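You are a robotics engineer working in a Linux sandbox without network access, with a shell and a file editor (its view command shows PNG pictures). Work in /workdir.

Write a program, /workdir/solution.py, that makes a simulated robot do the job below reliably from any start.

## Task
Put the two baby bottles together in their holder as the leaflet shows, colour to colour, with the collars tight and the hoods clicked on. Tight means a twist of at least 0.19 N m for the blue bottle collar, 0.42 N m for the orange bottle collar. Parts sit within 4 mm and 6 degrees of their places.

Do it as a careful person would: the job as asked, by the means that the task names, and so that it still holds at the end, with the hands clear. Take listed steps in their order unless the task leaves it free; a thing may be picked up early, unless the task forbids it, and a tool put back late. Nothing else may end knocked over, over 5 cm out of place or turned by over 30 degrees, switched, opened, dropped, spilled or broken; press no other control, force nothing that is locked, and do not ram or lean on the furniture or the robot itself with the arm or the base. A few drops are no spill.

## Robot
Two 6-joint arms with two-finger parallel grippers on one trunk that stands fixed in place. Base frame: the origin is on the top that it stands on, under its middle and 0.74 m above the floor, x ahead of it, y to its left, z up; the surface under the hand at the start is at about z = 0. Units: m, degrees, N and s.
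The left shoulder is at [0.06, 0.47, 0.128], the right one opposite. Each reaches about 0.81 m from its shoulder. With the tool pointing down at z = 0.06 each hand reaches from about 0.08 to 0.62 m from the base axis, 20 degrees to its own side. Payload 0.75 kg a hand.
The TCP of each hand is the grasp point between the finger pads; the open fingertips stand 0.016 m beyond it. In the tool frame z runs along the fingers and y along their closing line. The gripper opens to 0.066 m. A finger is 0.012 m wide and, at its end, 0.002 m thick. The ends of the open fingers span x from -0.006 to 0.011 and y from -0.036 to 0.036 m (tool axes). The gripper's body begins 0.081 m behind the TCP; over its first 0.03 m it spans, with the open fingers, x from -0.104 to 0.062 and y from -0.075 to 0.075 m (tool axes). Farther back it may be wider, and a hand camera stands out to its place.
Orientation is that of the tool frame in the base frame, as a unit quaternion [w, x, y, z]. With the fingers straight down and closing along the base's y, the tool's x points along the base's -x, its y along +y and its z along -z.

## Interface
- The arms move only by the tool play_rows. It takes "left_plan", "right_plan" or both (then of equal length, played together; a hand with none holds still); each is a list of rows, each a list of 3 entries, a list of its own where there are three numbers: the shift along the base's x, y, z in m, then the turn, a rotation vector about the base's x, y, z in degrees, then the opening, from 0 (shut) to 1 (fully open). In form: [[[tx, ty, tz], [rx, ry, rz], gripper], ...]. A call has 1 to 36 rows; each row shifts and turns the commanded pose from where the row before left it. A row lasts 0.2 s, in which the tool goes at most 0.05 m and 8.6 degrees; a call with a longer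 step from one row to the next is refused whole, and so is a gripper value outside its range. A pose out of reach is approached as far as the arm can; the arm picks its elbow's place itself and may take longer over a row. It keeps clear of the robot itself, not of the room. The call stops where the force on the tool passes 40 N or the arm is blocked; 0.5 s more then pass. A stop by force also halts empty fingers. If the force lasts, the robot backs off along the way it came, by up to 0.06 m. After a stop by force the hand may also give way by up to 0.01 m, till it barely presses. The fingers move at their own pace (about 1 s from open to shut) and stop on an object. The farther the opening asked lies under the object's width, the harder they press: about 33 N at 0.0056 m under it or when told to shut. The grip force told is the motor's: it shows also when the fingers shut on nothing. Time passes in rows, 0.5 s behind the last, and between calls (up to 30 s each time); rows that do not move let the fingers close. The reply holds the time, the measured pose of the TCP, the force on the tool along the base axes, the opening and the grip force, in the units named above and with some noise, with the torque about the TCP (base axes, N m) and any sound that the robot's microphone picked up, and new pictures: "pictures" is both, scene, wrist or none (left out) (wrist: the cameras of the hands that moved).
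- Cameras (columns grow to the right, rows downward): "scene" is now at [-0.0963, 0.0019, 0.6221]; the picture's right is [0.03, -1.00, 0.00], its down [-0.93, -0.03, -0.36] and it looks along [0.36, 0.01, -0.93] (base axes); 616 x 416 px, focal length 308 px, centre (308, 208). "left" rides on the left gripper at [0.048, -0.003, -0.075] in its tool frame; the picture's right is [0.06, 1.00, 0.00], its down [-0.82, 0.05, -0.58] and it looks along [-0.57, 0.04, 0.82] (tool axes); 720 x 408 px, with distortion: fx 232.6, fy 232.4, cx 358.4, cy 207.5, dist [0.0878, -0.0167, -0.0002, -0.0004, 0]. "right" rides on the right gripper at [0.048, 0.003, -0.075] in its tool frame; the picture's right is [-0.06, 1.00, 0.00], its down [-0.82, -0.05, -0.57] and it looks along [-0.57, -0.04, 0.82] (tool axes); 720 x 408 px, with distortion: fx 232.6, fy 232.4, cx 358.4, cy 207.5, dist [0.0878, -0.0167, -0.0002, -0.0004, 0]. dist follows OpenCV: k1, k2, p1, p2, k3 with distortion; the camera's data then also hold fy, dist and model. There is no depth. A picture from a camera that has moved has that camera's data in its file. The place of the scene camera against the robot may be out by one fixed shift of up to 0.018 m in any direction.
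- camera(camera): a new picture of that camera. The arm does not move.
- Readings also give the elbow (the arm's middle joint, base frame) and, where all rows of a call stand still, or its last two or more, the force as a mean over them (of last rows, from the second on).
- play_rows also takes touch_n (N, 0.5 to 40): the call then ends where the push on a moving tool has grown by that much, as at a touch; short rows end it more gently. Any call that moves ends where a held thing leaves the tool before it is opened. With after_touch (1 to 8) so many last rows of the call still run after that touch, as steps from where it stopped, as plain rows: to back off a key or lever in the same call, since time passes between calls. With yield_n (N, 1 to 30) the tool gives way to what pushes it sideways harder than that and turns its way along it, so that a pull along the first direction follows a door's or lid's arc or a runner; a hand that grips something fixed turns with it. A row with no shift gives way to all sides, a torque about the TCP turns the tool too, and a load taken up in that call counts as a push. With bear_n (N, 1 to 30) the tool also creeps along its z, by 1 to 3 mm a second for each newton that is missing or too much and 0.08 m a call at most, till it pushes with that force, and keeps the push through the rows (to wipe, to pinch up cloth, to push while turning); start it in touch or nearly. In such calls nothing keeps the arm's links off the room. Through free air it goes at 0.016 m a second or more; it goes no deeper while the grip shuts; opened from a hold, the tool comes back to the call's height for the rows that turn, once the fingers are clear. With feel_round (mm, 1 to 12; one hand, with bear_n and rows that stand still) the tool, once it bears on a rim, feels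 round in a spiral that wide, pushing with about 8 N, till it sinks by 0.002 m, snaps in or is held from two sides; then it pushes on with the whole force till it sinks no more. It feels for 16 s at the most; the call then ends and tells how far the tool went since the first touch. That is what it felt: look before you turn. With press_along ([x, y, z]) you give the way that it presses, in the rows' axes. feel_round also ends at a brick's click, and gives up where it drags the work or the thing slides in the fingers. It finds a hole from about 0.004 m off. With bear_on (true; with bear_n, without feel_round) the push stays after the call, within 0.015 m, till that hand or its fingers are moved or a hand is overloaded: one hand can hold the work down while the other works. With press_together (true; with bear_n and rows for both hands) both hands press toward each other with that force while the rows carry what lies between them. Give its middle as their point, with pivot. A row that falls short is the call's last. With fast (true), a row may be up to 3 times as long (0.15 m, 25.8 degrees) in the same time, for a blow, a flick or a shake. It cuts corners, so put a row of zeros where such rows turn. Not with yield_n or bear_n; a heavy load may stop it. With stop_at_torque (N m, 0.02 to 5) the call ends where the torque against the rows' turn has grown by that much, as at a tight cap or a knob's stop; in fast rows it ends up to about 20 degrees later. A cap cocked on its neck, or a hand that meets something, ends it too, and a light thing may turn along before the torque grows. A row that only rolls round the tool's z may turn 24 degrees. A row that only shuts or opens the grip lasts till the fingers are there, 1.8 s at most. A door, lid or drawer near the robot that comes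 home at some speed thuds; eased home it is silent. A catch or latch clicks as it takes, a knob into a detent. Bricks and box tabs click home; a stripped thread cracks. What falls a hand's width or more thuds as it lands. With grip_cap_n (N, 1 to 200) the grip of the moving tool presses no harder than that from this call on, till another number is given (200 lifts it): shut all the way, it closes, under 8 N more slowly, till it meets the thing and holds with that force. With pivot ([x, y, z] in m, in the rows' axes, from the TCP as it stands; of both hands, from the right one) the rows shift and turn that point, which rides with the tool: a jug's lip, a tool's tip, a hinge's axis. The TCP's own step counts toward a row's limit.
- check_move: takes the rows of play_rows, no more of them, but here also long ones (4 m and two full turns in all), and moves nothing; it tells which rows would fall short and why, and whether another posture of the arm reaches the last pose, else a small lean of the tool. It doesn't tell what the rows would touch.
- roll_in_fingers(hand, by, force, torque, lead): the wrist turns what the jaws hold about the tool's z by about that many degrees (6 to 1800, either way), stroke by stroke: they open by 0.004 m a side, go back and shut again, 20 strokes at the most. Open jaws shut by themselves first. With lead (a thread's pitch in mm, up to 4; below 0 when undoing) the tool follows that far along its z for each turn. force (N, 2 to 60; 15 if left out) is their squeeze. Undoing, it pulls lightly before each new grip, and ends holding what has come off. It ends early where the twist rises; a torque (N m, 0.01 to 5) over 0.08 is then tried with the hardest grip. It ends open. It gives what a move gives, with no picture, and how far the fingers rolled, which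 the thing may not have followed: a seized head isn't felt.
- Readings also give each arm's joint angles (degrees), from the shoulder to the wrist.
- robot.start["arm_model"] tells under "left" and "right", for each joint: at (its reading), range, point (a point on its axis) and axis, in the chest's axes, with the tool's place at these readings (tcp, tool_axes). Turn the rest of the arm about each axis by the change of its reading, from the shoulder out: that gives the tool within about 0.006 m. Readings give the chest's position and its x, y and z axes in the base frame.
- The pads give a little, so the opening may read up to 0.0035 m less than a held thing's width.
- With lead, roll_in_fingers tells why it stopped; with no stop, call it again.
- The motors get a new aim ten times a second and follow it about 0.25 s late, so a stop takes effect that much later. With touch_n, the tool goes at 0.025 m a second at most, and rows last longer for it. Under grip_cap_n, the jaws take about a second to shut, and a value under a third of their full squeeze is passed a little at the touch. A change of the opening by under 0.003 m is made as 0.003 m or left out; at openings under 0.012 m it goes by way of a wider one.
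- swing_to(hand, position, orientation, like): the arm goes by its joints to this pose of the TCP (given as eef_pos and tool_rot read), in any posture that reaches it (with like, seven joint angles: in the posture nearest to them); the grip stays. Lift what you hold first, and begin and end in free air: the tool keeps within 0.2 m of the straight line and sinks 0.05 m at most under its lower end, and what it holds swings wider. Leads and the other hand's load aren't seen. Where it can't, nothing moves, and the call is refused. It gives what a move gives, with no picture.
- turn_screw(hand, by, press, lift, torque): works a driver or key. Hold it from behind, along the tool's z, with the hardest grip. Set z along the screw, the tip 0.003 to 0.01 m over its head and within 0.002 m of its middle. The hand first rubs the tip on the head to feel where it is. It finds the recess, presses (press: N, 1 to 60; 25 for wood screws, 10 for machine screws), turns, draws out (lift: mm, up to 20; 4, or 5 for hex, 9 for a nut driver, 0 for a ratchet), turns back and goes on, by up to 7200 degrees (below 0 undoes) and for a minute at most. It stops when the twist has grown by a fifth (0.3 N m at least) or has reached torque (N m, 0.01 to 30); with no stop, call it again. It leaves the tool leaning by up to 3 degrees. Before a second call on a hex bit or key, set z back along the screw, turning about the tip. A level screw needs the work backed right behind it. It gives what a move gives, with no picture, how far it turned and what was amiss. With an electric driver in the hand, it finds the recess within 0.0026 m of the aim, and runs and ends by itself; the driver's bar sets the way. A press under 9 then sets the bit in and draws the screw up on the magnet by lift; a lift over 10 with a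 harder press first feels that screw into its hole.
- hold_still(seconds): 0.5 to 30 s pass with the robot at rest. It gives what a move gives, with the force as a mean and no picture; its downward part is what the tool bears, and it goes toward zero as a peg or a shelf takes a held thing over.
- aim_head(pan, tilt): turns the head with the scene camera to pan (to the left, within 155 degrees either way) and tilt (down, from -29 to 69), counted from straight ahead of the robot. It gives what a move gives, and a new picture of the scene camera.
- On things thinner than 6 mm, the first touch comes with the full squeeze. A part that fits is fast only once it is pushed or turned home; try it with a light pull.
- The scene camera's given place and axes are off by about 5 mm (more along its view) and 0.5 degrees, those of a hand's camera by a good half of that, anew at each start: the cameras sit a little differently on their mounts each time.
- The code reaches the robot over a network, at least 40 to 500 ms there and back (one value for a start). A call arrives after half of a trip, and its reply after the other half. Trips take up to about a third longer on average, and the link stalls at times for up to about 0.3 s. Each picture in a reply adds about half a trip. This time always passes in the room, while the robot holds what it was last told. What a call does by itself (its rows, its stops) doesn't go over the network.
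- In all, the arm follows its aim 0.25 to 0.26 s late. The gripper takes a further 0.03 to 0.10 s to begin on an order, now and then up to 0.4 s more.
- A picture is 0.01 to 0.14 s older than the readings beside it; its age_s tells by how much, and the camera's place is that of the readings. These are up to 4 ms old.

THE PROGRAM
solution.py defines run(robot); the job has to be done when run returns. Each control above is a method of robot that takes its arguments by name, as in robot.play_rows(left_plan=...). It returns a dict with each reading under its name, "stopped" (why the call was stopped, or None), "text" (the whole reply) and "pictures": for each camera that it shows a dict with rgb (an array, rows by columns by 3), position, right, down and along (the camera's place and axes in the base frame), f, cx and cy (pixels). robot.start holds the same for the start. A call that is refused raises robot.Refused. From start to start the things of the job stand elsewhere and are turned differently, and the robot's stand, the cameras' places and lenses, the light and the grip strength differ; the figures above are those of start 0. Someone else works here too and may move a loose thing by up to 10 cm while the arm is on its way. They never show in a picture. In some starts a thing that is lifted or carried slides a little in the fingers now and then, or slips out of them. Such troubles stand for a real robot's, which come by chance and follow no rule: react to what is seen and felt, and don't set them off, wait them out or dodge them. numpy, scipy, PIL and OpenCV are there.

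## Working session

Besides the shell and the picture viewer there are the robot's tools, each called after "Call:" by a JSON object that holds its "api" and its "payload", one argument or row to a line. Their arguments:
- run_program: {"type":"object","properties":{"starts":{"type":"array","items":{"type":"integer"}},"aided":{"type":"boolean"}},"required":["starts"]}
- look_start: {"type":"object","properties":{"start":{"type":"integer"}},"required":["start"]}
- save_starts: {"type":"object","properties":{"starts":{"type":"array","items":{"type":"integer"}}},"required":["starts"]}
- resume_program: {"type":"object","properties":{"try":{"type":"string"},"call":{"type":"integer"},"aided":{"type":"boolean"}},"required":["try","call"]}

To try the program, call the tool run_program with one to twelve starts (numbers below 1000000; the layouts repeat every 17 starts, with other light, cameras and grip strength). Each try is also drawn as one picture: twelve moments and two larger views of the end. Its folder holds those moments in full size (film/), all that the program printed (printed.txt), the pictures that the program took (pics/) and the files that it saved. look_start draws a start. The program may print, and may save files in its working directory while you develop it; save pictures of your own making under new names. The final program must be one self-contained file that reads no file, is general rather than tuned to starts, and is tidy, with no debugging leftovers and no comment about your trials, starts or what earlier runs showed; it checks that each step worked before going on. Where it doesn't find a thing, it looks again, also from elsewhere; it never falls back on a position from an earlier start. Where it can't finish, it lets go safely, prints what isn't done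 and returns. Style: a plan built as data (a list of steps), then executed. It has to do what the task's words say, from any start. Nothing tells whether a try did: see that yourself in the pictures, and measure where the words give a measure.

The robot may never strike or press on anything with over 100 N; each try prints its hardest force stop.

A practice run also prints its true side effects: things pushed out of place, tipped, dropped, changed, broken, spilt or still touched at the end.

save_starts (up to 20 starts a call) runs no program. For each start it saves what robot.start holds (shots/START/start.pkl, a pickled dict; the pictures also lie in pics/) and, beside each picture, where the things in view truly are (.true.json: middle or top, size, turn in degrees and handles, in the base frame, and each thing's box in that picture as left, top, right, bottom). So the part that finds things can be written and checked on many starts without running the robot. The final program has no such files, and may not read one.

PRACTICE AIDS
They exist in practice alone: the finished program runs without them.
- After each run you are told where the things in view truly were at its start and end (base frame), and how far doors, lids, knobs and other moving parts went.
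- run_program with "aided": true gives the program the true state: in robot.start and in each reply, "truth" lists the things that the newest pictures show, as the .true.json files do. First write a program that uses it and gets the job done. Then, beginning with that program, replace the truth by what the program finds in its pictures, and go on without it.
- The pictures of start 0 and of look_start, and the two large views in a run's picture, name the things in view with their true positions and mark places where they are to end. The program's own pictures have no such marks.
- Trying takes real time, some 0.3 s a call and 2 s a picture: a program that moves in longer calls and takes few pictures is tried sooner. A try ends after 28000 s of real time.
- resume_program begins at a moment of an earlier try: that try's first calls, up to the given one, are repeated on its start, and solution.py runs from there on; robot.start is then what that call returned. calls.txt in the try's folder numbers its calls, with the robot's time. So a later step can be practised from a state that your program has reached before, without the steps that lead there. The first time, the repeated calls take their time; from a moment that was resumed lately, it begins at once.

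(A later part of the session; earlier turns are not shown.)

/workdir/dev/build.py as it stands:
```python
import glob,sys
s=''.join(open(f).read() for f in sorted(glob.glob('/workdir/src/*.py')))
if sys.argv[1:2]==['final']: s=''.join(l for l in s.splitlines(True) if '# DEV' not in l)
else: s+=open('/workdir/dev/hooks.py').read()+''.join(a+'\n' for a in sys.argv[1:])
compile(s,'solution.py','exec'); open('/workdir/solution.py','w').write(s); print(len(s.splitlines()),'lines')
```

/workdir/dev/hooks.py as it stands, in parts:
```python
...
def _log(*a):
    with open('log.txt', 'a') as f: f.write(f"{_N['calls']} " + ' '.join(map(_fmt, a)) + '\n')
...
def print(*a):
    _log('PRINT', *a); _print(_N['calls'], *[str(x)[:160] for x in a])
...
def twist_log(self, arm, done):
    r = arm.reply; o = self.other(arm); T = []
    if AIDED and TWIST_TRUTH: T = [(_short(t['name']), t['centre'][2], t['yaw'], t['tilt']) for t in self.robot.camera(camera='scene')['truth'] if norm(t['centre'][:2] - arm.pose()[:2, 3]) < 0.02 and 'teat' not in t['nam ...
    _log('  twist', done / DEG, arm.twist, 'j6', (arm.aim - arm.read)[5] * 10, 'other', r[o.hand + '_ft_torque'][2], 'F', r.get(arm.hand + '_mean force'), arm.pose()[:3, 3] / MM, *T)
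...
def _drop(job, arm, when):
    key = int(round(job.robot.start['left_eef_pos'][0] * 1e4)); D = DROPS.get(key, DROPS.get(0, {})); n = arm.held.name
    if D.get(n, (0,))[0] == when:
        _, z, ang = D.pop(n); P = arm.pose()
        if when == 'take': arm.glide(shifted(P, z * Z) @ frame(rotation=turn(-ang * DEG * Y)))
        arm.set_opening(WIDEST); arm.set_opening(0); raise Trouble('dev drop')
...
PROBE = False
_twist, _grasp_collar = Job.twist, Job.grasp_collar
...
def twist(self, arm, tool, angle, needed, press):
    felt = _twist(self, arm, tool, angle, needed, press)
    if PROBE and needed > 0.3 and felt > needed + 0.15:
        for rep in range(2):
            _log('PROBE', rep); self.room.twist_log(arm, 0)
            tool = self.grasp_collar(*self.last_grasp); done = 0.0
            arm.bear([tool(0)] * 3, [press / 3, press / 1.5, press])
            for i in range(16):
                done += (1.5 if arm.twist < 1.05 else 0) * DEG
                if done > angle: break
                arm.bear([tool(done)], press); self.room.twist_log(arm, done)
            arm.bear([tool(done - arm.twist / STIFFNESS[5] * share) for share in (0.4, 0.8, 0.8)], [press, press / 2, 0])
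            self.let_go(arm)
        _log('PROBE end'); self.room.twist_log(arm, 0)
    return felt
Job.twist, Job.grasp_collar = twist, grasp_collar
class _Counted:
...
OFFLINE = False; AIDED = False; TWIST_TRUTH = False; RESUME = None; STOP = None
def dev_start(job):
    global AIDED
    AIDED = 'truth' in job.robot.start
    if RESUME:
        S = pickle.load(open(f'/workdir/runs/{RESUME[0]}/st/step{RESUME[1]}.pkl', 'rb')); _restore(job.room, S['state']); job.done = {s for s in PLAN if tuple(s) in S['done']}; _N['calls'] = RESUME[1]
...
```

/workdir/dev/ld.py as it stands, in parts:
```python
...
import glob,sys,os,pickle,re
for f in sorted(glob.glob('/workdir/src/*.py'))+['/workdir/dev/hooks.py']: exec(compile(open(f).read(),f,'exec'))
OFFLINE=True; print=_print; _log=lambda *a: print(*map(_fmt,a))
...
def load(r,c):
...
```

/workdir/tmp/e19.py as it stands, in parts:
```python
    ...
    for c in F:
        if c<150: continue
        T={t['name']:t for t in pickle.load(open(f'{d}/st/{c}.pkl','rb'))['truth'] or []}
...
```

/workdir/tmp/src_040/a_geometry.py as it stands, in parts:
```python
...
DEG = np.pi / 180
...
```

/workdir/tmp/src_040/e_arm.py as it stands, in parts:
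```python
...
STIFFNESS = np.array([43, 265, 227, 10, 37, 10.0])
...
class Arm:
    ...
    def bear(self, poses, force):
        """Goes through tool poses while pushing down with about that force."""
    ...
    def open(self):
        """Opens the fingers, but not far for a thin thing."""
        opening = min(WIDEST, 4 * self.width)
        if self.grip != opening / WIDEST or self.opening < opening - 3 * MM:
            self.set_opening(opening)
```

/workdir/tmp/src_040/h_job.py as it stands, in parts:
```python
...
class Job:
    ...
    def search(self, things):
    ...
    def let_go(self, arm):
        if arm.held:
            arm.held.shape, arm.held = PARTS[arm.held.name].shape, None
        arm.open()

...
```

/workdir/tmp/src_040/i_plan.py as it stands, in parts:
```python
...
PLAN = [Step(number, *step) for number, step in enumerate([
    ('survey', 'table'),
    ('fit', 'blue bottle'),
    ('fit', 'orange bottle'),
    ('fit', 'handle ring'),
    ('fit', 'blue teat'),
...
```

```bash
cd /workdir && cat > tmp/e20.py <<'E'
import sys,glob,re
for d in sorted(glob.glob(f'/workdir/runs/{sys.argv[1]}_start*')):
    print(d[14:]); on=False; out=[]; z=None; col=sys.argv[2] if len(sys.argv)>2 else 'orange'
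    for l in open(d+'/log.txt'):
        if ' STEP ' in l: on=f'tighten {col}' in l
        if not on: continue
        if 'heard' in l: out.append(l.strip()[:80])
        if 'PROBE' in l or ' closed ' in l and 'collar' in l and not any('|' in o for o in out[-2:]): out.append('\n  |')
        if '   twist ' in l:
            p=l.split(); T={m[0]:float(m[1]) for m in re.findall(r"\('(\w+)', [\d.]+, (-?[\d.]+)",l)}
            c=col[0]
            if c+'bcoll' in T and c+'bbott' in T:
                r=T[c+'bbott']-T[c+'bcoll']
                if z is None: z=r; b0=T[c+'bbott']
                a=f"{(r-z+180)%360-180:.0f}/{(b0-T[c+'bbott']+180)%360-180:.0f}"
            else: a='?'
            out.append(f"{float(p[3])*100:.0f},{-float(p[7])*100:.0f}:{a}")
    print(' '.join(out))
E
python3 tmp/e20.py 045
```

```text
045_start112

  | 36,33:0/0 54,35:2/0 66,47:3/1 72,55:4/1 80,51:5/1 79,57:6/1 
  | 2,14:7/0 22,22:7/0 39,33:6/1 63,40:6/1 75,50:7/1 77,49:8/1 81,65:9/1 92,61:9/2 80,65:10/2 93,70:10/2 101,81:11/3 105,81:12/3 91,73:12/3 104,86:12/4 103,91:13/4 110,92:14/4 97,87:15/4 
  | 0,19:14/4 16,15:14/4 42,31:15/4 68,46:15/4 86,57:15/4 87,62:16/4 83,62:16/4 87,69:16/4 88,74:17/4 85,65:17/4 76,61:17/4 67,64:18/4 72,60:18/4 75,58:18/4 83,65:18/4 90,78:19/4 101,82:19/4 
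  | 1,20:19/4
045_start117

  | 64,43:0/0 59,53:0/0 50,51:0/1 64,52:0/1 79,58:1/1 73,60:2/1 75,69:3/1 
  | -1,7:4/0 26,31:3/1 45,44:3/1 63,50:3/1 71,57:4/1 73,60:5/1 77,65:5/1 71,62:6/1 79,55:6/1 70,60:7/1 66,57:7/1 64,59:8/1 57,49:8/1 62,56:8/1 75,55:9/1 87,65:9/2 91,73:9/2 
  | 0,6:10/1 30,23:10/1 43,45:10/1 76,67:10/2 84,70:10/2 86,80:11/2 82,81:12/3 84,78:11/5 83,74:12/6 84,73:12/7 81,74:13/8 82,73:13/10 77,71:13/11 76,65:14/12 74,61:13/14 66,61:14/15 82,60:14/16 
  | 0,6:14/16
045_start130

  | 65,47:0/0 74,70:1/0 60,58:2/0 81,78:3/0 74,62:4/0 64,66:4/0 85,77:5/0 
  | 8,27:5/0 21,14:5/0 48,25:5/0 55,42:5/0 75,57:6/0 78,68:7/0 89,75:8/0 98,86:9/0 98,83:10/0 109,92:11/0 90,83:11/0 102,89:12/0 116,102:13/0 102,90:13/1 111,96:14/1 96,87:14/1 108,100:15/1 
  | 5,22:16/0 21,15:16/0 43,28:16/0 65,51:16/0 82,68:15/1 97,83:16/1 93,82:16/1 88,85:17/1 83,74:17/1 84,80:17/1 80,72:17/1 70,68:18/1 85,70:18/1 95,82:18/1 101,81:18/1 107,85:19/1 91,84:19/1 
  | 7,23:19/1
045_start302

  | 64,47:0/0 73,70:1/0 74,68:1/1 70,69:2/1 79,76:3/1 
  | -3,5:3/1 21,26:3/1 44,31:3/1 61,44:3/1 72,58:4/1 83,68:4/2 85,73:5/2 92,76:6/2 92,75:6/3 89,78:6/3 85,73:7/3 84,74:8/3 83,67:8/3 74,69:9/3 73,67:9/3 69,67:9/3 60,59:9/3 
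  | 2,7:10/2 25,21:10/2 46,32:10/2 61,49:10/3 78,58:10/3 88,71:11/3 96,77:11/3 95,81:11/4 104,87:12/4 107,90:13/4 102,88:14/4 111,90:13/5 101,91:14/5 108,93:14/5 110,93:15/5 101,88:15/5 108,93:16/5 
  | 3,8:16/4
045_start308

  | 67,52:0/0 67,62:1/0 81,67:2/0 69,65:3/0 82,75:4/0 
  | 6,16:4/0 22,20:4/0 44,38:4/0 55,53:4/0 69,64:5/0 81,69:6/0 93,79:5/1 97,83:7/1 100,90:8/1 106,92:9/1 90,84:10/1 103,90:10/2 112,97:11/2 99,91:11/2 111,96:12/2 97,89:13/2 108,99:13/2 
  | 3,16:13/2 20,17:14/1 39,30:14/1 61,48:13/2 75,64:13/2 69,58:14/2 62,52:14/2 52,52:14/2 56,51:14/2 75,60:14/2 84,63:14/2 83,70:15/2 92,74:15/2 94,76:16/2 99,87:16/2 103,90:17/2 105,84:17/2 
  | -2,18:17/2
045_start371

  | 67,44:0/0 70,51:1/0 72,52:2/1 71,52:2/2 73,61:4/2 65,51:4/4 78,51:4/4 79,55:5/4 
  | 4,12:5/4 33,13:5/4 42,32:5/4 68,46:6/4 77,58:6/4 87,68:6/5 72,58:7/6 88,67:7/7 93,71:8/7 96,76:9/7 99,82:9/8 109,86:10/8 99,86:11/8 99,85:12/8 111,83:12/9 104,86:13/9 111,95:13/9 
  | 2,7:14/8 24,20:14/8 52,28:14/8 69,48:13/9 89,61:14/9 95,68:14/9 98,74:15/9 96,75:15/9 90,65:15/9 90,70:16/9 69,59:16/9 72,60:16/9 83,66:16/9 92,73:17/9 100,77:17/9 99,79:17/9 115,87:18/9 
  | 3,6:17/9
```

```bash
cd /workdir && export OMP_NUM_THREADS=1; python3 tmp/e19.py orange 045 | grep _; python3 tmp/e19.py blue 045 | grep _; python3 tmp/e20.py 045 blue; grep "   twist " runs/045_start112/log.txt | tail -42 | awk 'NR%4==1' | sed 's/ j6.*F / /' | cut -c1-200
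```

```text
2 045_308 126 0 -5 8.0 1.07 40
10 045_112 126 0 -12 10.0 1.06 41
11 045_130 126 0 -5 10.8 1.1 42
13 045_302 126 0 -4 12.0 1.07 40
14 045_371 126 0 -5 12.5 1.09 43
15 045_117 126 0 -3 11.5 0.84 42
2 045_308 127 0 -8 0.0 0.51 8
10 045_112 127 0 -5 0.0 0.59 6
11 045_130 127 0 -10 0.8 0.59 7
13 045_302 127 0 -5 0.0 0.54 5
14 045_371 127 0 -13 0.0 0.55 10
15 045_117 127 0 -9 0.0 0.58 8
045_start112

  | 42,14:0/0 43,22:2/0 40,20:4/0 59,32:5/1 35,33:5/1 84,53:5/1
045_start117

  | 36,23:0/0 45,29:2/0 47,27:4/0 45,26:5/0 40,26:7/0 44,34:8/0 58,37:9/0 71,48:9/0
045_start130

  | 35,20:0/0 34,18:2/0 36,21:4/0 36,22:6/0 38,13:8/0 70,57:9/0 70,46:8/1
045_start302

  | 39,31:0/0 45,39:2/0 43,38:2/1 60,49:4/1 58,40:4/1
045_start308

  | 38,26:0/0 43,27:2/0 51,31:4/0 46,27:4/0 48,30:6/0 46,30:7/0 52,40:7/0 55,36:7/0
045_start371

  | 38,20:0/0 34,29:2/0 38,22:4/0 36,24:6/0 41,23:8/0 43,27:10/0 44,29:11/0 54,35:12/0 52,35:12/0 60,49:13/0
386   twist 11.47 0.84 [3.6, 11.91, 12.07] [177.1, 106.1, 131.7] ('bbbott', 0.064, 5.0, 2) ('bbcoll', 0.119, 157.0, 2)
426   twist 12.49 0.72 [2.65, -10.51, 12.74] [239.6, 7.3, 131.5] ('obbott', 0.064, 77.0, 1) ('ohring', 0.085, 119.0, 1) ('obcoll', 0.119, 74.0, 1)
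442   twist 1.5 0.22 [0.58, -2.82, 7.5] [239.2, 7.2, 131.5] ('obbott', 0.063, 78.0, 0) ('ohring', 0.085, 119.0, 0) ('obcoll', 0.118, 72.0, 0)
450   twist 7.5 0.77 [3.58, -13.17, 11.18] [240.1, 7.5, 131.6] ('obbott', 0.064, 77.0, 1) ('ohring', 0.085, 118.0, 1) ('obcoll', 0.119, 70.0, 1)
458   twist 13.5 0.93 [2.93, -11.19, 11.94] [240.2, 8.7, 131.4] ('obbott', 0.064, 76.0, 1) ('ohring', 0.085, 117.0, 1) ('obcoll', 0.119, 67.0, 1)
466   twist 18 1.04 [2.71, -10.48, 9.72] [240.6, 9.0, 131.5] ('obbott', 0.064, 74.0, 1) ('ohring', 0.085, 116.0, 1) ('obcoll', 0.119, 63.0, 1)
475   twist 0 0 [1.88, -3.9, 0.34] [239.2, 8.2, 131.7] ('obbott', 0.064, 74.0, 1) ('ohring', 0.085, 116.0, 1) ('obcoll', 0.119, 61.0, 1)
489   twist 6 0.86 [3.8, -13.99, 10.74] [239.3, 9.9, 131.9] ('obbott', 0.064, 74.0, 1) ('ohring', 0.085, 115.0, 1) ('obcoll', 0.119, 60.0, 1)
497   twist 12 0.88 [3.37, -11.57, 10.7] [239.3, 10.6, 131.6] ('obbott', 0.064, 74.0, 1) ('ohring', 0.085, 115.0, 1) ('obcoll', 0.119, 58.0, 1)
505   twist 18 0.72 [1.86, -7.11, 7.0] [239.3, 10.7, 130.9] ('obbott', 0.064, 74.0, 1) ('ohring', 0.085, 115.0, 1) ('obcoll', 0.119, 57.0, 1)
513   twist 24 1.01 [0.19, -4.15, 4.83] [239.6, 10.8, 131.0] ('obbott', 0.064, 74.0, 2) ('ohring', 0.085, 115.0, 2) ('obcoll', 0.119, 56.0, 2)
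```

```bash
cd /workdir && python3 - <<'E'
import json,glob
for k in (0,1,2,10):
    f=glob.glob(f'shots/{k}/pics/*scene*.true.json')[0]
    T=json.load(open(f))
    T=T if isinstance(T,list) else T.get('things',T)
    for t in T:
        if any(w in t['name'] for w in ('collar','baby','ring')): print(k,{a:b for a,b in t.items() if a not in('box',)})
    print()
    if k==1: break
E
cat dev/relyaw.py
```

```text
0 {'name': 'blue baby bottle', 'centre': [0.117, 0.133, 0.058], 'size': [0.054, 0.054, 0.115], 'yaw': 179.0, 'tilt': 0, 'foot_top_z': [0.0, 0.115]}
0 {'name': 'orange baby bottle', 'centre': [0.24, -0.238, 0.058], 'size': [0.054, 0.054, 0.115], 'yaw': 61.0, 'tilt': 0, 'foot_top_z': [0.0, 0.115]}
0 {'name': 'orange handle ring', 'centre': [0.157, -0.336, 0.025], 'size': [0.114, 0.052, 0.05], 'yaw': -180.0, 'tilt': 0, 'foot_top_z': [0.0, 0.05]}
0 {'name': 'blue bottle collar', 'centre': [0.245, -0.15, 0.009], 'size': [0.05, 0.05, 0.017], 'yaw': -111.0, 'tilt': 0, 'foot_top_z': [0.0, 0.017]}
0 {'name': 'orange bottle collar', 'centre': [0.151, 0.319, 0.009], 'size': [0.05, 0.05, 0.017], 'yaw': -113.0, 'tilt': 0, 'foot_top_z': [0.0, 0.017]}

1 {'name': 'blue baby bottle', 'centre': [0.07, 0.126, 0.058], 'size': [0.054, 0.054, 0.115], 'yaw': 123.0, 'tilt': 0, 'foot_top_z': [0.0, 0.115]}
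1 {'name': 'orange baby bottle', 'centre': [0.309, -0.204, 0.058], 'size': [0.054, 0.054, 0.115], 'yaw': -161.0, 'tilt': 0, 'foot_top_z': [0.0, 0.115]}
1 {'name': 'orange handle ring', 'centre': [0.246, -0.494, 0.025], 'size': [0.114, 0.052, 0.05], 'yaw': 132.0, 'tilt': 0, 'foot_top_z': [0.0, 0.05]}
1 {'name': 'blue bottle collar', 'centre': [0.119, -0.329, 0.009], 'size': [0.05, 0.05, 0.017], 'yaw': -84.0, 'tilt': 0, 'foot_top_z': [0.0, 0.017]}
1 {'name': 'orange bottle collar', 'centre': [0.296, 0.14, 0.009], 'size': [0.05, 0.05, 0.017], 'yaw': -34.0, 'tilt': 0, 'foot_top_z': [0.0, 0.017]}

# collar yaw minus bottle yaw, counted clockwise from its landing, minus 720
import sys,glob,pickle,re
for d in sorted(glob.glob(f'/workdir/runs/{sys.argv[1]}_start*')):
    steps=[(int(l.split()[0]),l.split()[3][:3]+l.split()[4][0]+l.split()[5][0]) for l in open(d+'/log.txt') if ' STEP ' in l]
    F=sorted(int(re.findall(r'(\d+)\.pkl',f)[0]) for f in glob.glob(d+'/st/[0-9]*.pkl')); out={'blue':{},'orange':{}}
    for c in F:
        T={t['name']:t for t in pickle.load(open(f'{d}/st/{c}.pkl','rb'))['truth'] or []}
        past=[n for k,n in steps if k<c]
        for col in out:
            a,b=T.get(col+' bottle collar'),T.get(col+' baby bottle')
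            if a and b and 0.11<a['centre'][2]<0.1275 and abs(a['centre'][0]-b['centre'][0])<.003:
                t='tig'+col[0]+'c'
                ph='land' if a['centre'][2]>(.1265 if col=='blue' else .1255) else 'tight' if t in past[:-1] else 'screwed' if 'scr'+col[0]+'c' in past[:-1] and t not in past else None
                if ph: out[col].setdefault(ph,set()).add((a['yaw'],b['yaw']))
    o=d.split('_')[-1]
    for col,O in out.items():
        if 'land' in O:
            a,b=sorted(O['land'])[0]; z=a-b; m={k:sum((z-(a-b)+180)%360-180 for a,b in v)/len(v) for k,v in O.items()}
            o+=f'  {col} '+' '.join(f'{k} {v-m["land"]:.1f}' for k,v in m.items() if k!='land')
    print(o)
```

```bash
cd /workdir && export OMP_NUM_THREADS=1 && python3 - <<'E'
s=open('dev/hooks.py').read()
a=s.index("    if PROBE and needed"); b=s.index("    return felt\nJob.twist")
s=s[:a]+'''    if PROBE and felt > needed + 0.15:
        for way, cap in PROBE:
            _log('PROBE', way); self.room.twist_log(arm, 0)
            g = list(self.last_grasp); g[2] -= angle * (way < 0)
            tool = _grasp_collar(self, *g); done = 0.0
            arm.bear([tool(0)] * 3, [press / 3, press / 1.5, press])
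            for i in range(20):
                done += (way if abs(arm.twist) < cap else 0) * DEG
                if abs(done) > angle: break
                arm.bear([tool(done)], press); self.room.twist_log(arm, done)
            arm.bear([tool(done - arm.twist / STIFFNESS[5] * share) for share in (0.4, 0.8, 0.8)], [press, press / 2, 0])
            self.let_go(arm)
        _log('PROBE end'); self.room.twist_log(arm, 0)
'''+s[b:]
s=s.replace("def dev_start(job):\n    global AIDED\n","VARIANT = {}\ndef dev_start(job):\n    global AIDED\n    exec(VARIANT.get(int(round(job.robot.start['left_eef_pos'][0] * 1e4)), ''), globals())\n")
open('dev/hooks.py','w').write(s)
import pickle
for k in (302,319,336,353,370,308): print(k,int(round(pickle.load(open(f'shots/{k}/start.pkl','rb'))['left_eef_pos'][0]*1e4)))
E
```

```text
302 3554
319 2624
336 2946
353 3472
370 3046
308 3697
```

```bash
cd /workdir && export OMP_NUM_THREADS=1 && grep -c VARIANT dev/hooks.py && cat > tmp/var1.txt <<'E'
_P = "PLAN=[s for s in PLAN if s.action!='align' and s.action!='review' and 'hood' not in s.name and any(w in s.name for w in %r)];PROBE=%r"
VARIANT = {3554: _P % (('table', 'orange'), [(1.5, 1.0), (1.5, 1.0), (-2, 1.0)]), 2624: _P % (('table', 'orange'), [(1.5, 1.0), (-2, 1.0)]),
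           2946: _P % (('table', 'orange', 'ring'), [(1.5, 1.0)] * 5 + [(-2, 1.0)] * 2), 3472: _P % (('table', 'orange', 'ring'), [(1.5, 1.0)] * 5),
           3046: _P % (('table', 'orange', 'ring'), [(-1.5, 1.0)] * 2), 3697: _P % (('table', 'blue'), [(1.5, 1.0), (1.5, 1.0), (-1.5, 1.0)])}
E
python3 dev/build.py "TWIST_TRUTH=True" "$(cat tmp/var1.txt)"
```

```text
2
2180 lines
```

Call:
{"api": "run_program", "payload": {
  "starts": [302,319,336,353,370,308],
  "aided": true
}}

```text
start 302: the program ran to its end; ended at 559 s after 359 calls; force stops 0; side effects: none; picture: runs/046_start302/film.png
truly, at the start (base frame, m): bottle holder middle [0.188, 0.126, 0.015], turned -101.0 degrees; blue baby bottle middle [0.282, 0.323, 0.058], turned 164.0 degrees; bottle teat middle [0.251, 0.477, 0.021], turned -114.0 degrees; orange baby bottle middle [0.267, -0.058, 0.058], turned -155.0 degrees; bottle teat middle [0.306, 0.134, 0.021], turned 98.0 degrees; orange handle ring middle [0.342, -0.216, 0.025], turned 3.0 degrees; blue bottle collar middle [0.164, -0.179, 0.009], turned 27.0 degrees; blue bottle hood middle [0.172, 0.328, 0.022], turned 149.0 degrees; orange bottle collar middle [0.043, 0.133, 0.009], turned 94.0 degrees; orange bottle hood middle [0.156, -0.308, 0.022], turned -149.0 degrees; leaflet middle [0.47, 0.151, 0.133], turned -85.0 degrees; mug middle [0.53, 0.62, 0.048], turned -50.0 degrees
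truly, at the end (base frame, m): bottle holder middle [0.185, 0.113, 0.015], turned -102.0 degrees; blue baby bottle middle [0.282, 0.323, 0.058], turned 164.0 degrees; bottle teat middle [0.251, 0.477, 0.021], turned -114.0 degrees; orange baby bottle middle [0.173, 0.054, 0.064], turned 130.0 degrees; bottle teat middle [0.173, 0.053, 0.137], turned -5.0 degrees; orange handle ring middle [0.342, -0.216, 0.025], turned 3.0 degrees; blue bottle collar middle [0.164, -0.179, 0.009], turned 27.0 degrees; blue bottle hood middle [0.172, 0.328, 0.022], turned 149.0 degrees; orange bottle collar middle [0.173, 0.054, 0.119], turned 61.0 degrees; orange bottle hood middle [0.156, -0.308, 0.022], turned -149.0 degrees; leaflet middle [0.47, 0.151, 0.133], turned -85.0 degrees; mug middle [0.53, 0.62, 0.048], turned -50.0 degrees
359 Both bottles are put together.
359 pics 47 real 821 cpu 33

start 319: the program ran to its end; ended at 478 s after 292 calls; force stops 0; side effects: none; picture: runs/046_start319/film.png
truly, at the start (base frame, m): bottle holder middle [0.188, 0.126, 0.015], turned -101.0 degrees; blue baby bottle middle [0.282, 0.323, 0.058], turned 164.0 degrees; bottle teat middle [0.251, 0.477, 0.021], turned -114.0 degrees; orange baby bottle middle [0.267, -0.058, 0.058], turned -155.0 degrees; bottle teat middle [0.306, 0.134, 0.021], turned 98.0 degrees; orange handle ring middle [0.342, -0.216, 0.025], turned 3.0 degrees; blue bottle collar middle [0.164, -0.179, 0.009], turned 27.0 degrees; blue bottle hood middle [0.172, 0.327, 0.022], turned 149.0 degrees; orange bottle collar middle [0.043, 0.133, 0.009], turned 94.0 degrees; orange bottle hood middle [0.156, -0.308, 0.022], turned -149.0 degrees; leaflet middle [0.47, 0.15, 0.133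], turned -85.0 degrees
truly, at the end (base frame, m): bottle holder middle [0.191, 0.126, 0.015], turned -100.0 degrees; blue baby bottle middle [0.282, 0.323, 0.058], turned 164.0 degrees; bottle teat middle [0.251, 0.477, 0.021], turned -114.0 degrees; orange baby bottle middle [0.18, 0.068, 0.064], turned -180.0 degrees; bottle teat middle [0.18, 0.068, 0.137], turned 47.0 degrees; orange handle ring middle [0.342, -0.216, 0.025], turned 3.0 degrees; blue bottle collar middle [0.164, -0.179, 0.009], turned 27.0 degrees; blue bottle hood middle [0.172, 0.327, 0.022], turned 149.0 degrees; orange bottle collar middle [0.18, 0.068, 0.119], turned 109.0 degrees; orange bottle hood middle [0.156, -0.308, 0.022], turned -149.0 degrees; leaflet middle [0.47, 0.15, 0.133], turned -85.0 degrees; mug middle [0.53, 0.62, 0.048], turned -50.0 degrees
292 Both bottles are put together.
292 pics 46 real 622 cpu 31

start 336: the program ran to its end; ended at 949 s after 600 calls; force stops 0; side effects: none; picture: runs/046_start336/film.png
truly, at the start (base frame, m): bottle holder middle [0.188, 0.126, 0.015], turned -101.0 degrees; blue baby bottle middle [0.282, 0.323, 0.058], turned 164.0 degrees; bottle teat middle [0.251, 0.477, 0.021], turned -114.0 degrees; orange baby bottle middle [0.267, -0.058, 0.058], turned -155.0 degrees; bottle teat middle [0.306, 0.134, 0.021], turned 98.0 degrees; orange handle ring middle [0.342, -0.216, 0.025], turned 3.0 degrees; blue bottle collar middle [0.164, -0.179, 0.009], turned 27.0 degrees; blue bottle hood middle [0.172, 0.328, 0.022], turned 149.0 degrees; orange bottle collar middle [0.043, 0.133, 0.009], turned 94.0 degrees; orange bottle hood middle [0.156, -0.308, 0.022], turned -149.0 degrees; leaflet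 middle [0.47, 0.151, 0.133], turned -85.0 degrees
truly, at the end (base frame, m): bottle holder middle [0.187, 0.125, 0.015], turned -101.0 degrees; blue baby bottle middle [0.282, 0.323, 0.058], turned 164.0 degrees; bottle teat middle [0.251, 0.477, 0.021], turned -114.0 degrees; orange baby bottle middle [0.176, 0.066, 0.064], turned 166.0 degrees; bottle teat middle [0.176, 0.065, 0.137], turned 34.0 degrees; orange handle ring middle [0.176, 0.066, 0.085], turned 17.0 degrees; blue bottle collar middle [0.164, -0.179, 0.009], turned 27.0 degrees; blue bottle hood middle [0.172, 0.328, 0.022], turned 149.0 degrees; orange bottle collar middle [0.176, 0.066, 0.119], turned 87.0 degrees; orange bottle hood middle [0.156, -0.308, 0.022], turned -149.0 degrees; leaflet middle [0.47, 0.151, 0.133], turned -85.0 degrees; mug middle [0.53, 0.62, 0.048], turned -50.0 degrees
600 Both bottles are put together.
600 pics 71 real 1664 cpu 47

start 353: the program ran to its end; ended at 755 s after 494 calls; force stops 0; side effects: none; picture: runs/046_start353/film.png
truly, at the start (base frame, m): bottle holder middle [0.188, 0.126, 0.015], turned -101.0 degrees; blue baby bottle middle [0.282, 0.323, 0.058], turned 164.0 degrees; bottle teat middle [0.251, 0.477, 0.021], turned -114.0 degrees; orange baby bottle middle [0.267, -0.058, 0.058], turned -155.0 degrees; bottle teat middle [0.306, 0.134, 0.021], turned 98.0 degrees; orange handle ring middle [0.342, -0.216, 0.025], turned 3.0 degrees; blue bottle collar middle [0.164, -0.179, 0.009], turned 27.0 degrees; blue bottle hood middle [0.172, 0.328, 0.022], turned 149.0 degrees; orange bottle collar middle [0.043, 0.133, 0.009], turned 94.0 degrees; orange bottle hood middle [0.156, -0.308, 0.022],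 turned -149.0 degrees; mug middle [0.53, 0.62, 0.048], turned -50.0 degrees; leaflet middle [0.47, 0.151, 0.133], turned -85.0 degrees
truly, at the end (base frame, m): bottle holder middle [0.192, 0.13, 0.015], turned -99.0 degrees; blue baby bottle middle [0.282, 0.323, 0.058], turned 164.0 degrees; bottle teat middle [0.251, 0.477, 0.021], turned -114.0 degrees; orange baby bottle middle [0.184, 0.072, 0.064], turned 148.0 degrees; bottle teat middle [0.183, 0.072, 0.137], turned -1.0 degrees; orange handle ring middle [0.184, 0.073, 0.085], turned 5.0 degrees; blue bottle collar middle [0.164, -0.179, 0.009], turned 27.0 degrees; blue bottle hood middle [0.172, 0.328, 0.022], turned 149.0 degrees; orange bottle collar middle [0.184, 0.072, 0.118], turned 20.0 degrees; orange bottle hood middle [0.156, -0.308, 0.022], turned -149.0 degrees; leaflet middle [0.47, 0.151, 0.133], turned -85.0 degrees; mug middle [0.53, 0.62, 0.048], turned -50.0 degrees
494 Both bottles are put together.
494 pics 67 real 1250 cpu 48

start 370: the program ran to its end; ended at 791 s after 428 calls; force stops 1, the hardest at 41 N; side effects: none; picture: runs/046_start370/film.png
truly, at the start (base frame, m): bottle holder middle [0.188, 0.126, 0.015], turned -101.0 degrees; blue baby bottle middle [0.282, 0.323, 0.058], turned 164.0 degrees; bottle teat middle [0.251, 0.477, 0.021], turned -114.0 degrees; orange baby bottle middle [0.267, -0.058, 0.058], turned -155.0 degrees; bottle teat middle [0.306, 0.134, 0.021], turned 98.0 degrees; orange handle ring middle [0.342, -0.216, 0.025], turned 3.0 degrees; blue bottle collar middle [0.164, -0.179, 0.009], turned 27.0 degrees; blue bottle hood middle [0.172, 0.328, 0.022], turned 149.0 degrees; orange bottle collar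 middle [0.043, 0.133, 0.009], turned 94.0 degrees; orange bottle hood middle [0.156, -0.308, 0.022], turned -149.0 degrees; leaflet middle [0.47, 0.151, 0.133], turned -85.0 degrees; mug middle [0.53, 0.62, 0.048], turned -50.0 degrees
truly, at the end (base frame, m): bottle holder middle [0.186, 0.126, 0.015], turned -102.0 degrees; blue baby bottle middle [0.282, 0.323, 0.058], turned 164.0 degrees; bottle teat middle [0.251, 0.477, 0.021], turned -114.0 degrees; orange baby bottle middle [0.174, 0.068, 0.064], turned 162.0 degrees; bottle teat middle [0.175, 0.069, 0.137], turned 27.0 degrees; orange handle ring middle [0.175, 0.068, 0.085], turned -160.0 degrees; blue bottle collar middle [0.164, -0.179, 0.009], turned 27.0 degrees; blue bottle hood middle [0.172, 0.328, 0.022], turned 149.0 degrees; orange bottle collar middle [0.174, 0.068, 0.119], turned 114.0 degrees; orange bottle hood middle [0.156, -0.308, 0.022], turned -149.0 degrees; leaflet middle [0.47, 0.151, 0.133], turned -85.0 degrees; mug middle [0.53, 0.62, 0.048], turned -50.0 degrees
68 Trying to fit the handle ring: the handle ring is not where it was
98 Trying to fit the handle ring: stopped in row 5 (right hand): the force on the tool passed its limit at 41 N (the readings are from after the stop); the command
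428 Both bottles are put together.
428 pics 78 real 1020 cpu 65

start 308: the program ran to its end; ended at 667 s after 388 calls; force stops 0; side effects: none; picture: runs/046_start308/film.png
truly, at the start (base frame, m): bottle holder middle [0.158, 0.047, 0.015], turned 99.0 degrees; blue baby bottle middle [0.024, 0.12, 0.058], turned 76.0 degrees; bottle teat middle [0.276, 0.097, 0.021], turned -133.0 degrees; orange baby bottle middle [0.041, -0.168, 0.058], turned 0.0 degrees; bottle teat middle [0.238, -0.211, 0.021], turned -121.0 degrees; orange handle ring middle [0.43, -0.283, 0.025], turned 179.0 degrees; blue bottle collar middle [-0.007, -0.322, 0.009], turned -41.0 degrees; blue bottle hood middle [0.212, 0.222, 0.022], turned -106.0 degrees; orange bottle collar middle [0.272, 0.332, 0.009], turned 72.0 degrees; orange bottle hood middle [0.123, -0.337, 0.022], turned -132.0 degrees; leaflet middle [0.461, 0.058, 0.133], turned -93.0 degrees; mug middle [0.53, 0.52, 0.048], turned -50.0 degrees
truly, at the end (base frame, m): bottle holder middle [0.157, 0.041, 0.015], turned 99.0 degrees; blue baby bottle middle [0.147, 0.098, 0.064], turned -13.0 degrees; bottle teat middle [0.148, 0.098, 0.137], turned 120.0 degrees; orange baby bottle middle [0.041, -0.168, 0.058], turned 0.0 degrees; bottle teat middle [0.238, -0.211, 0.021], turned -121.0 degrees; orange handle ring middle [0.43, -0.283, 0.025], turned 179.0 degrees; blue bottle collar middle [0.147, 0.098, 0.119], turned -46.0 degrees; blue bottle hood middle [0.212, 0.222, 0.022], turned -106.0 degrees; orange bottle collar middle [0.272, 0.332, 0.009], turned 72.0 degrees; orange bottle hood middle [0.123, -0.337, 0.022], turned -132.0 degrees; mug middle [0.53, 0.52, 0.048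], turned -50.0 degrees; leaflet middle [0.461, 0.058, 0.133], turned -93.0 degrees
101 Trying to fit the blue collar: the blue collar cannot be put down in this grip
388 Both bottles are put together.
388 pics 54 real 888 cpu 36
```

```bash
cd /workdir && export OMP_NUM_THREADS=1; sed -i 's/if c<150: continue/if c<30: continue/' tmp/e19.py; python3 tmp/e19.py orange 046 | grep _; python3 tmp/e19.py blue 046 | grep _; python3 tmp/e20.py 046;  python3 tmp/e20.py 046 blue | grep '|'
```

```text
13 046_302 126 0 -20 -14.9 0.98 76 | 046_319 126 0 -21 -17.8 1.04 54 | 046_336 126 0 -4 9.0 1.06 153 | 046_353 126 0 -5 16.5 1.05 116 | 046_370 126 0 -4 -23.5 0.75 46
2 046_308 127 0 -8 -7.2 0.94 70
046_start302

  | 35,23:0/0 41,26:3/1 56,41:5/1 57,42:7/1 63,48:9/1 69,55:11/1 71,60:12/1 74,59:13/1 70,54:14/1 71,64:15/1 67,62:17/1 78,68:18/1 83,68:18/1 
  | 2,7:17/1 25,21:17/1 44,35:17/1 63,47:17/1 85,66:18/1 92,73:18/1 99,75:18/1 90,75:17/2 85,74:17/2 77,69:18/2 71,63:18/2 70,57:18/2 56,54:18/2 68,65:18/2 73,72:18/2 84,69:18/2 87,71:18/2 92,77:18/2 96,76:18/3 92,77:18/4 91,78:18/5 
  | 3,9:18/5 27,23:17/5 48,36:18/5 65,52:18/5 84,67:18/5 106,79:18/6 98,81:18/6 61,61:18/9 69,61:18/11 89,69:18/11 79,69:18/13 83,69:18/14 90,77:18/15 91,79:17/17 50,53:18/21 49,38:18/23 53,46:18/24 68,58:18/24 88,78:18/24 104,88:18/25 102,89:18/25 
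  | 1,9:18/24 -16,-6:18/24 -47,-31:17/24 -69,-50:18/23 -71,-54:16/23 -73,-53:15/22 -75,-56:13/22 -65,-53:11/22 -64,-47:8/22 -54,-44:6/22 -48,-44:4/22 -37,-34:1/22 -29,-33:-1/22 -27,-27:-4/22 -17,-19:-7/22 -18,-17:-9/22 -8,-11:-12/22 -7,-10:-14/22 -7,-6:-16/22 -9,-7:-18/22 
  | -5,-0:-19/22
046_start308

046_start319

  | 34,23:0/0 42,27:3/1 51,43:5/1 55,46:7/1 63,42:9/1 62,46:11/1 67,45:12/2 69,46:13/3 74,57:14/3 73,54:14/3 73,60:15/3 77,52:17/3 
  | -1,8:17/3 16,19:17/3 38,32:17/3 62,48:17/3 71,58:18/3 74,53:19/3 71,44:19/3 66,46:19/3 58,49:19/3 68,58:18/4 75,61:18/4 83,63:18/4 84,60:19/4 95,66:18/5 101,72:19/5 92,73:18/6 104,71:19/6 95,82:19/6 102,80:18/7 104,76:19/7 107,82:19/7 
  | -2,8:19/7 -17,-1:18/7 -52,-34:18/7 -73,-56:18/7 -72,-55:16/7 -71,-55:14/7 -70,-53:12/7 -64,-54:9/7 -58,-46:7/7 -52,-45:5/7 -42,-44:2/7 -36,-37:0/7 -34,-34:-3/7 -22,-28:-5/7 -16,-25:-7/7 -6,-13:-10/7 -11,-11:-11/7 -2,-9:-14/7 -7,-7:-16/7 -1,-14:-18/7 
  | 2,-0:-21/7
046_start336

  | 52,42:0/0 60,34:2/0 57,55:4/0 71,34:6/0 81,42:7/0 65,41:8/0 85,57:9/0 
  | 1,8:9/0 26,58:9/0 47,24:9/0 59,59:10/0 67,55:11/0 60,79:11/1 56,43:12/1 68,62:12/1 64,29:13/1 59,39:14/1 63,41:14/1 47,34:15/1 62,49:15/1 64,38:16/1 71,63:16/1 76,53:17/1 75,58:18/1 80,70:19/1 82,55:20/1 87,68:20/1 92,66:21/1 
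  | -3,25:21/1 28,42:22/0 46,54:21/1 66,41:21/1 81,53:22/1 82,48:23/1 89,60:24/1 92,73:24/1 98,75:24/2 99,78:25/2 102,80:26/2 96,63:26/2 93,65:27/2 106,79:28/2 94,76:28/2 111,80:29/2 99,81:30/2 109,88:30/2 100,80:31/2 96,73:31/2 110,73:31/3 
  | -8,28:31/2 31,44:32/1 47,51:32/1 72,79:31/2 82,52:32/2 81,43:32/2 81,44:32/2 73,32:32/2 65,33:31/3 62,35:31/3 77,44:31/3 86,65:31/3 94,68:31/3 92,72:32/3 106,63:32/3 97,70:33/3 112,75:33/3 106,78:33/3 96,70:34/3 110,92:34/3 99,85:34/3 
  | -2,33:34/2 28,41:34/2 52,33:34/2 62,34:34/2 91,47:34/2 85,70:34/3 91,50:34/3 77,43:34/3 76,48:34/3 71,46:34/3 58,39:34/3 56,33:34/3 65,38:34/3 78,52:34/3 89,56:34/3 97,68:34/3 104,69:35/3 101,70:35/3 94,66:35/3 97,74:35/3 107,83:36/3 
  | 4,28:35/2 30,29:35/2 50,26:35/2 68,30:35/3 89,53:35/3 96,52:35/3 96,55:35/3 82,51:36/3 84,50:36/3 80,50:36/3 62,31:36/3 56,45:36/3 63,41:36/3 68,50:36/3 80,56:36/3 98,65:36/3 106,72:36/3 100,62:36/3 95,65:36/3 103,67:35/4 94,72:35/4 
  | -4,30:36/2 -33,-25:36/2 -49,-42:35/2 -63,-68:35/1 -73,-72:34/0 -87,-58:33/0 -81,-77:32/-1 -88,-90:31/-1 -86,-70:30/-2 -89,-97:28/-2 -87,-93:27/-3 -96,-89:26/-3 -92,-76:24/-3 -93,-84:22/-3 -99,-79:20/-3 -92,-94:19/-4 -86,-87:17/-4 -78,-74:15/-4 -77,-86:12/-4 -70,-72:10/-4 
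  | 2,-12:8/-3 -31,-19:8/-3 -46,-38:7/-3 -57,-44:6/-3 -59,-53:5/-3 -57,-58:3/-3 -45,-51:0/-3 -39,-43:-2/-3 -28,-27:-5/-3 -18,-10:-7/-3 -18,-16:-9/-3 -11,-19:-12/-3 -10,-13:-14/-3 -13,-18:-16/-3 -13,-13:-17/-3 -10,-23:-20/-3 -7,16:-22/-3 -8,-7:-23/-3 -7,-11:-26/-3 -10,-11:-28/-3 
  | 0,5:-30/-3
046_start353

  | 67,31:0/0 73,37:1/0 70,76:2/0 66,42:3/0 63,43:3/0 66,36:4/0 67,30:4/0 65,26:5/0 63,30:4/1 68,35:5/1 
  | -7,12:5/0 33,36:5/0 52,29:6/0 60,42:6/0 83,59:6/1 93,81:7/1 94,63:7/1 105,72:9/1 89,67:9/1 107,81:9/2 93,70:10/2 103,75:11/2 88,72:11/2 105,75:12/2 97,69:13/2 101,71:14/2 95,68:14/2 104,75:14/3 91,78:14/3 110,90:15/3 101,78:16/3 
  | -3,18:16/2 28,32:16/2 47,56:15/3 63,67:16/3 71,57:16/3 75,41:16/3 75,46:16/3 59,44:17/3 70,52:17/3 72,52:17/3 87,70:17/3 96,72:17/3 98,71:17/4 102,71:17/4 96,63:17/4 105,71:18/4 101,70:18/4 94,68:18/4 110,80:19/4 100,78:19/4 95,76:19/4 
  | -1,25:19/3 34,29:19/3 50,27:19/3 70,34:20/3 84,57:20/3 85,41:19/4 88,51:19/4 88,52:20/4 80,60:20/4 78,46:20/4 74,49:20/4 71,40:20/4 79,48:20/4 85,70:20/4 95,72:20/4 109,77:21/4 100,77:21/4 97,71:21/4 113,81:21/4 104,77:22/4 98,75:22/4 
  | 5,27:22/3 26,26:21/3 48,19:22/3 63,39:21/4 84,59:21/4 97,55:22/4 96,60:22/4 87,61:22/4 82,56:22/4 83,53:22/4 76,50:21/5 76,51:21/5 73,54:21/5 79,57:21/5 80,45:21/5 106,71:22/5 96,69:22/5 107,78:22/5 100,76:22/5 96,69:22/5 108,87:23/5 
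  | 0,27:22/4 21,28:22/4 48,41:23/4 68,42:23/4 87,49:22/5 106,66:23/5 99,70:23/5 97,93:23/6 81,79:23/8 82,71:23/10 54,73:23/13 54,52:23/14 62,43:23/16 80,40:23/16 78,78:23/18 72,76:23/19 77,70:23/20 70,55:23/22 37,53:23/26 40,54:23/28 46,36:24/28 
  | 3,-14:23/28
046_start370

  | 68,65:0/0 79,82:0/1 77,64:0/1 
  | 3,14:1/0 -11,-0:0/0 -35,-2:0/0 -51,-48:0/-1 -54,-46:-1/-1 -65,-53:-1/-2 -47,-38:-3/-2 -58,-44:-4/-2 -30,-22:-6/-2 -30,-34:-8/-2 -17,-11:-10/-2 -12,-24:-12/-2 -12,-10:-14/-2 -9,-14:-15/-2 -9,1:-17/-2 -11,-5:-18/-2 -12,-3:-20/-2 -6,10:-22/-2 -6,3:-23/-2 -13,-9:-24/-2 -12,-6:-26/-2 
  | 0,2:-26/-2 -16,-2:-27/-2 -13,5:-28/-2 -11,-3:-30/-2 -14,-17:-31/-2 -13,-2:-33/-2 -4,-3:-35/-2 -11,5:-36/-2 -11,-3:-38/-2 -13,-12:-39/-2 -11,-9:-41/-2 -12,-7:-42/-2 -8,-3:-44/-2 -10,-10:-45/-2 -10,-3:-47/-2 -9,-2:-48/-2 -8,4:-50/-2 -7,-3:-51/-2 -10,-4:-53/-2 -11,-3:-54/-2 -8,-0:-56/-2 
  | -1,-2:-56/-2
  | 31,23:0/0 32,29:2/0 35,30:4/0 44,36:6/0 67,51:6/0 68,60:6/0 
  | 4,12:6/0 15,21:6/0 35,29:6/0 47,38:6/0 52,47:6/0 64,52:6/0 79,58:6/0 72,69:6/1 87,74:6/1 88,78:6/1 88,83:6/2 96,84:6/3 95,81:6/3 90,78:6/4 89,79:6/4 79,75:6/5 83,75:6/5 57,52:6/5 61,56:6/5 55,55:6/6 63,55:6/6 
  | -7,9:6/4 14,15:6/4 34,36:7/4 56,46:6/5 68,61:6/5 62,58:6/5 44,48:6/5 47,46:6/5 64,53:6/5 74,66:6/5 77,70:6/5 86,78:6/5 75,78:6/8 60,53:6/10 66,61:6/11 93,73:6/11 96,76:6/12 76,68:7/13 85,63:6/15 100,71:6/16 97,69:6/16 
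  | -5,12:6/15 -8,-1:6/15 -37,-13:6/14 -39,-20:6/13 -38,-20:5/13 -52,-21:5/12 -46,-27:3/12 -45,-27:1/12 -38,-20:0/12 -44,-24:-2/12 -39,-32:-4/12 -43,-25:-5/12 -36,-21:-7/12 -29,-17:-9/12 -32,-23:-10/12 -27,-18:-12/12 -29,-20:-13/12 -23,-18:-15/12 -8,-13:-17/12 -16,-13:-18/12 -7,-9:-20/12 
  | -7,-0:-20/12
```

```bash
cd /workdir && export OMP_NUM_THREADS=1
cat > tmp/e21.py <<'E'
import sys,glob,pickle,re,numpy as np
R={}
for d in sorted(d for g in sys.argv[1:] for d in glob.glob(f'/workdir/runs/{g}_start*')):
    F=sorted(int(re.findall(r'(\d+)\.pkl',f)[0]) for f in glob.glob(d+'/st/[0-9]*.pkl')); z={}
    for c in F:
        if c<30: continue
        T={t['name']:t for t in pickle.load(open(f'{d}/st/{c}.pkl','rb'))['truth'] or []}
        for col in ('blue','orange'):
            a,b=T.get(col+' bottle collar'),T.get(col+' baby bottle')
            if a and b and 0.11<a['centre'][2]<0.1275 and abs(a['centre'][0]-b['centre'][0])<.003:
                r=b['yaw']-a['yaw']; z.setdefault(col,r)
                est=(0.1265-a['centre'][2])*90000; ang=est+(r-z[col]-est+180)%360-180
                k=col+('-noring' if d[-12:] in('046_start302','046_start319') else '')
                g=T.get('orange handle ring')
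                R.setdefault(k,[]).append((ang-720,a['centre'][2],*a['foot_top_z'],b['centre'][2],*b['foot_top_z'],b['tilt'],*(g['foot_top_z']+[g['centre'][2]] if g else [0,0,0])))
pickle.dump(R,open('tmp/e21.pkl','wb'))
for k,v in R.items():
    v=np.array(v); v=v[v[:,7]==0]; print(k,len(v))
    from collections import Counter
    print(Counter(map(tuple,v[:,4:7].tolist())).most_common(3),Counter(map(tuple,v[:,8:].tolist())).most_common(3))
    for z in sorted(set(v[:,1]))[::-1]:
        a=v[v[:,1]==z,0]; print('  centre',z,len(a),np.percentile(a,[0,3,97,100]).round())
    for z in sorted(set(v[:,3]))[::-1][-3:]:
        a=v[v[:,3]==z,0]; print('  top',z,len(a),np.percentile(a,[0,3,97,100]).round())
E
python3 tmp/e21.py 029 032 034 044 045 046
```

```text
blue 3793
[((0.064, 0.006, 0.121), 3757), ((0.064, 0.006, 0.122), 17), ((0.064, 0.007, 0.122), 13)] [((0.06, 0.11, 0.085), 3676), ((0.059, 0.11, 0.085), 52), ((0.06, 0.111, 0.086), 13)]
  centre 0.127 216 [-720. -720. -720. -720.]
  centre 0.124 54 [-479. -475. -462. -461.]
  centre 0.121 54 [-237. -230. -205. -203.]
  centre 0.12 16 [-14. -14.  -8.  -8.]
  centre 0.119 3453 [-26. -12.   1.   1.]
  top 0.129 10 [-204. -204.  -10.  -10.]
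  top 0.128 69 [-26. -14.  -0.   1.]
  top 0.127 3392 [-14. -12.   1.   1.]
orange 3134
[((0.064, 0.006, 0.121), 3058), ((0.064, 0.007, 0.122), 29), ((0.064, 0.006, 0.122), 29)] [((0.06, 0.11, 0.085), 3044), ((0.059, 0.11, 0.085), 59), ((0.06, 0.111, 0.085), 13)]
  centre 0.126 282 [-720. -720. -720. -720.]
  centre 0.124 113 [-501. -497. -465. -465.]
  centre 0.121 112 [-277. -275. -210. -210.]
  centre 0.12 16 [-56. -56.  -1.  -1.]
  centre 0.119 412 [-61. -61.   0.  29.]
  centre 0.118 2199 [-9. -7. 11. 18.]
  top 0.129 83 [-237. -237.  -56.   -5.]
  top 0.128 94 [-61. -61.  17.  17.]
  top 0.127 2528 [-57. -39.  11.  29.]
orange-noring 28
[((0.064, 0.006, 0.121), 26), ((0.064, 0.006, 0.122), 2)] [((0.0, 0.05, 0.025), 28)]
  centre 0.126 8 [-720. -720. -720. -720.]
  centre 0.124 2 [-479. -479. -468. -468.]
  centre 0.121 2 [-240. -239. -220. -219.]
  centre 0.119 16 [-39. -38.   0.   1.]
  top 0.129 1 [-219. -219. -219. -219.]
  top 0.128 3 [-20. -20.  -0.   1.]
  top 0.127 13 [-39. -38.  -8.  -1.]
```

```bash
cd /workdir && python3 - <<'E'
import pickle,numpy as np
R=pickle.load(open('tmp/e21.pkl','rb'))
for k,v in R.items():
    v=np.array(v); v=v[(v[:,7]==0)&(v[:,6]==.121)]; print(k)
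    for lo,hi,col,st in ((-510,-450,3,10),(-280,-200,3,5),(-65,-10,3,5),(-16,20,1,2)):
        print('  ',' '.join(f'{a}:{1000*v[m,col].mean():.1f}({m.sum()})' for a in range(lo,hi,st) if (m:=(v[:,0]>=a)&(v[:,0]<a+st)).any()))
E
for r in 302 319 336 353; do grep -o "('obbott'.*" runs/046_start$r/log.txt | python3 -c "
import sys,re,collections
print(collections.Counter((m[1],m[2],m[3]) for l in sys.stdin if (m:=re.search(r\"'obbott', ([\d.]+), \S+ (\d+).*'obcoll', ([\d.]+)\",l))))"; done
```

```text
blue
   -480:132.3(6) -470:132.0(48)
   -240:130.0(1) -235:130.0(1) -230:130.0(1) -225:130.0(3) -220:130.0(5) -215:130.0(15) -210:130.0(22) -205:129.7(6)
   -30:128.0(1) -15:127.0(606)
   -14:119.0(98) -12:119.0(508) -10:119.0(598) -8:119.0(214) -6:119.0(139) -4:119.0(37) -2:119.0(350) 0:119.0(1488)
orange
   -510:132.0(2) -500:132.0(10) -490:132.0(14) -480:132.0(49) -470:132.0(38)
   -280:130.0(4) -275:130.0(2) -270:130.0(2) -265:130.0(2) -260:130.0(6) -255:130.0(2) -250:130.0(4) -245:130.0(4) -240:129.5(16) -235:129.0(8) -230:129.0(10) -225:129.0(16) -220:129.0(12) -215:129.0(20) -210:129.0(4)
   -65:128.0(16) -60:127.3(29) -55:127.1(43) -50:127.0(7) -45:127.0(7) -40:127.1(65) -35:127.0(25) -30:127.0(34) -25:127.0(7) -20:127.0(7) -15:127.0(48)
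   -14:119.0(7) -12:119.0(41) -10:118.0(42) -8:118.0(44) -6:118.1(424) -4:118.0(469) -2:118.0(620) 0:118.0(287) 2:118.0(143) 4:118.0(2) 6:118.0(115) 8:118.0(26) 10:118.0(55) 12:118.0(30) 14:118.0(4) 18:118.0(2)
orange-noring
   -480:132.0(1) -470:132.0(1)
   -240:130.0(1) -220:129.0(1)
   -40:127.0(2) -25:127.0(4) -20:127.1(7)
   -2:119.0(1)
Counter({('0.064', '1', '0.119'): 36, ('0.065', '5', '0.12'): 21, ('0.064', '2', '0.119'): 6, ('0.066', '6', '0.12'): 5, ('0.065', '3', '0.119'): 3, ('0.064', '0', '0.119'): 2, ('0.065', '3', '0.12'): 1, ('0.065', '4', '0.12'): 1, ('0.066', '5', '0.121'): 1})
Counter({('0.064', '0', '0.119'): 26, ('0.064', '1', '0.119'): 25, ('0.064', '0', '0.118'): 3})
Counter({('0.064', '1', '0.119'): 92, ('0.064', '1', '0.118'): 18, ('0.064', '2', '0.119'): 17, ('0.064', '0', '0.118'): 11, ('0.064', '0', '0.119'): 8, ('0.063', '0', '0.118'): 6, ('0.063', '0', '0.119'): 1})
Counter({('0.064', '2', '0.119'): 70, ('0.064', '1', '0.119'): 27, ('0.065', '3', '0.119'): 8, ('0.064', '3', '0.119'): 6, ('0.064', '0', '0.119'): 3, ('0.064', '0', '0.118'): 1, ('0.065', '3', '0.12'): 1})
```

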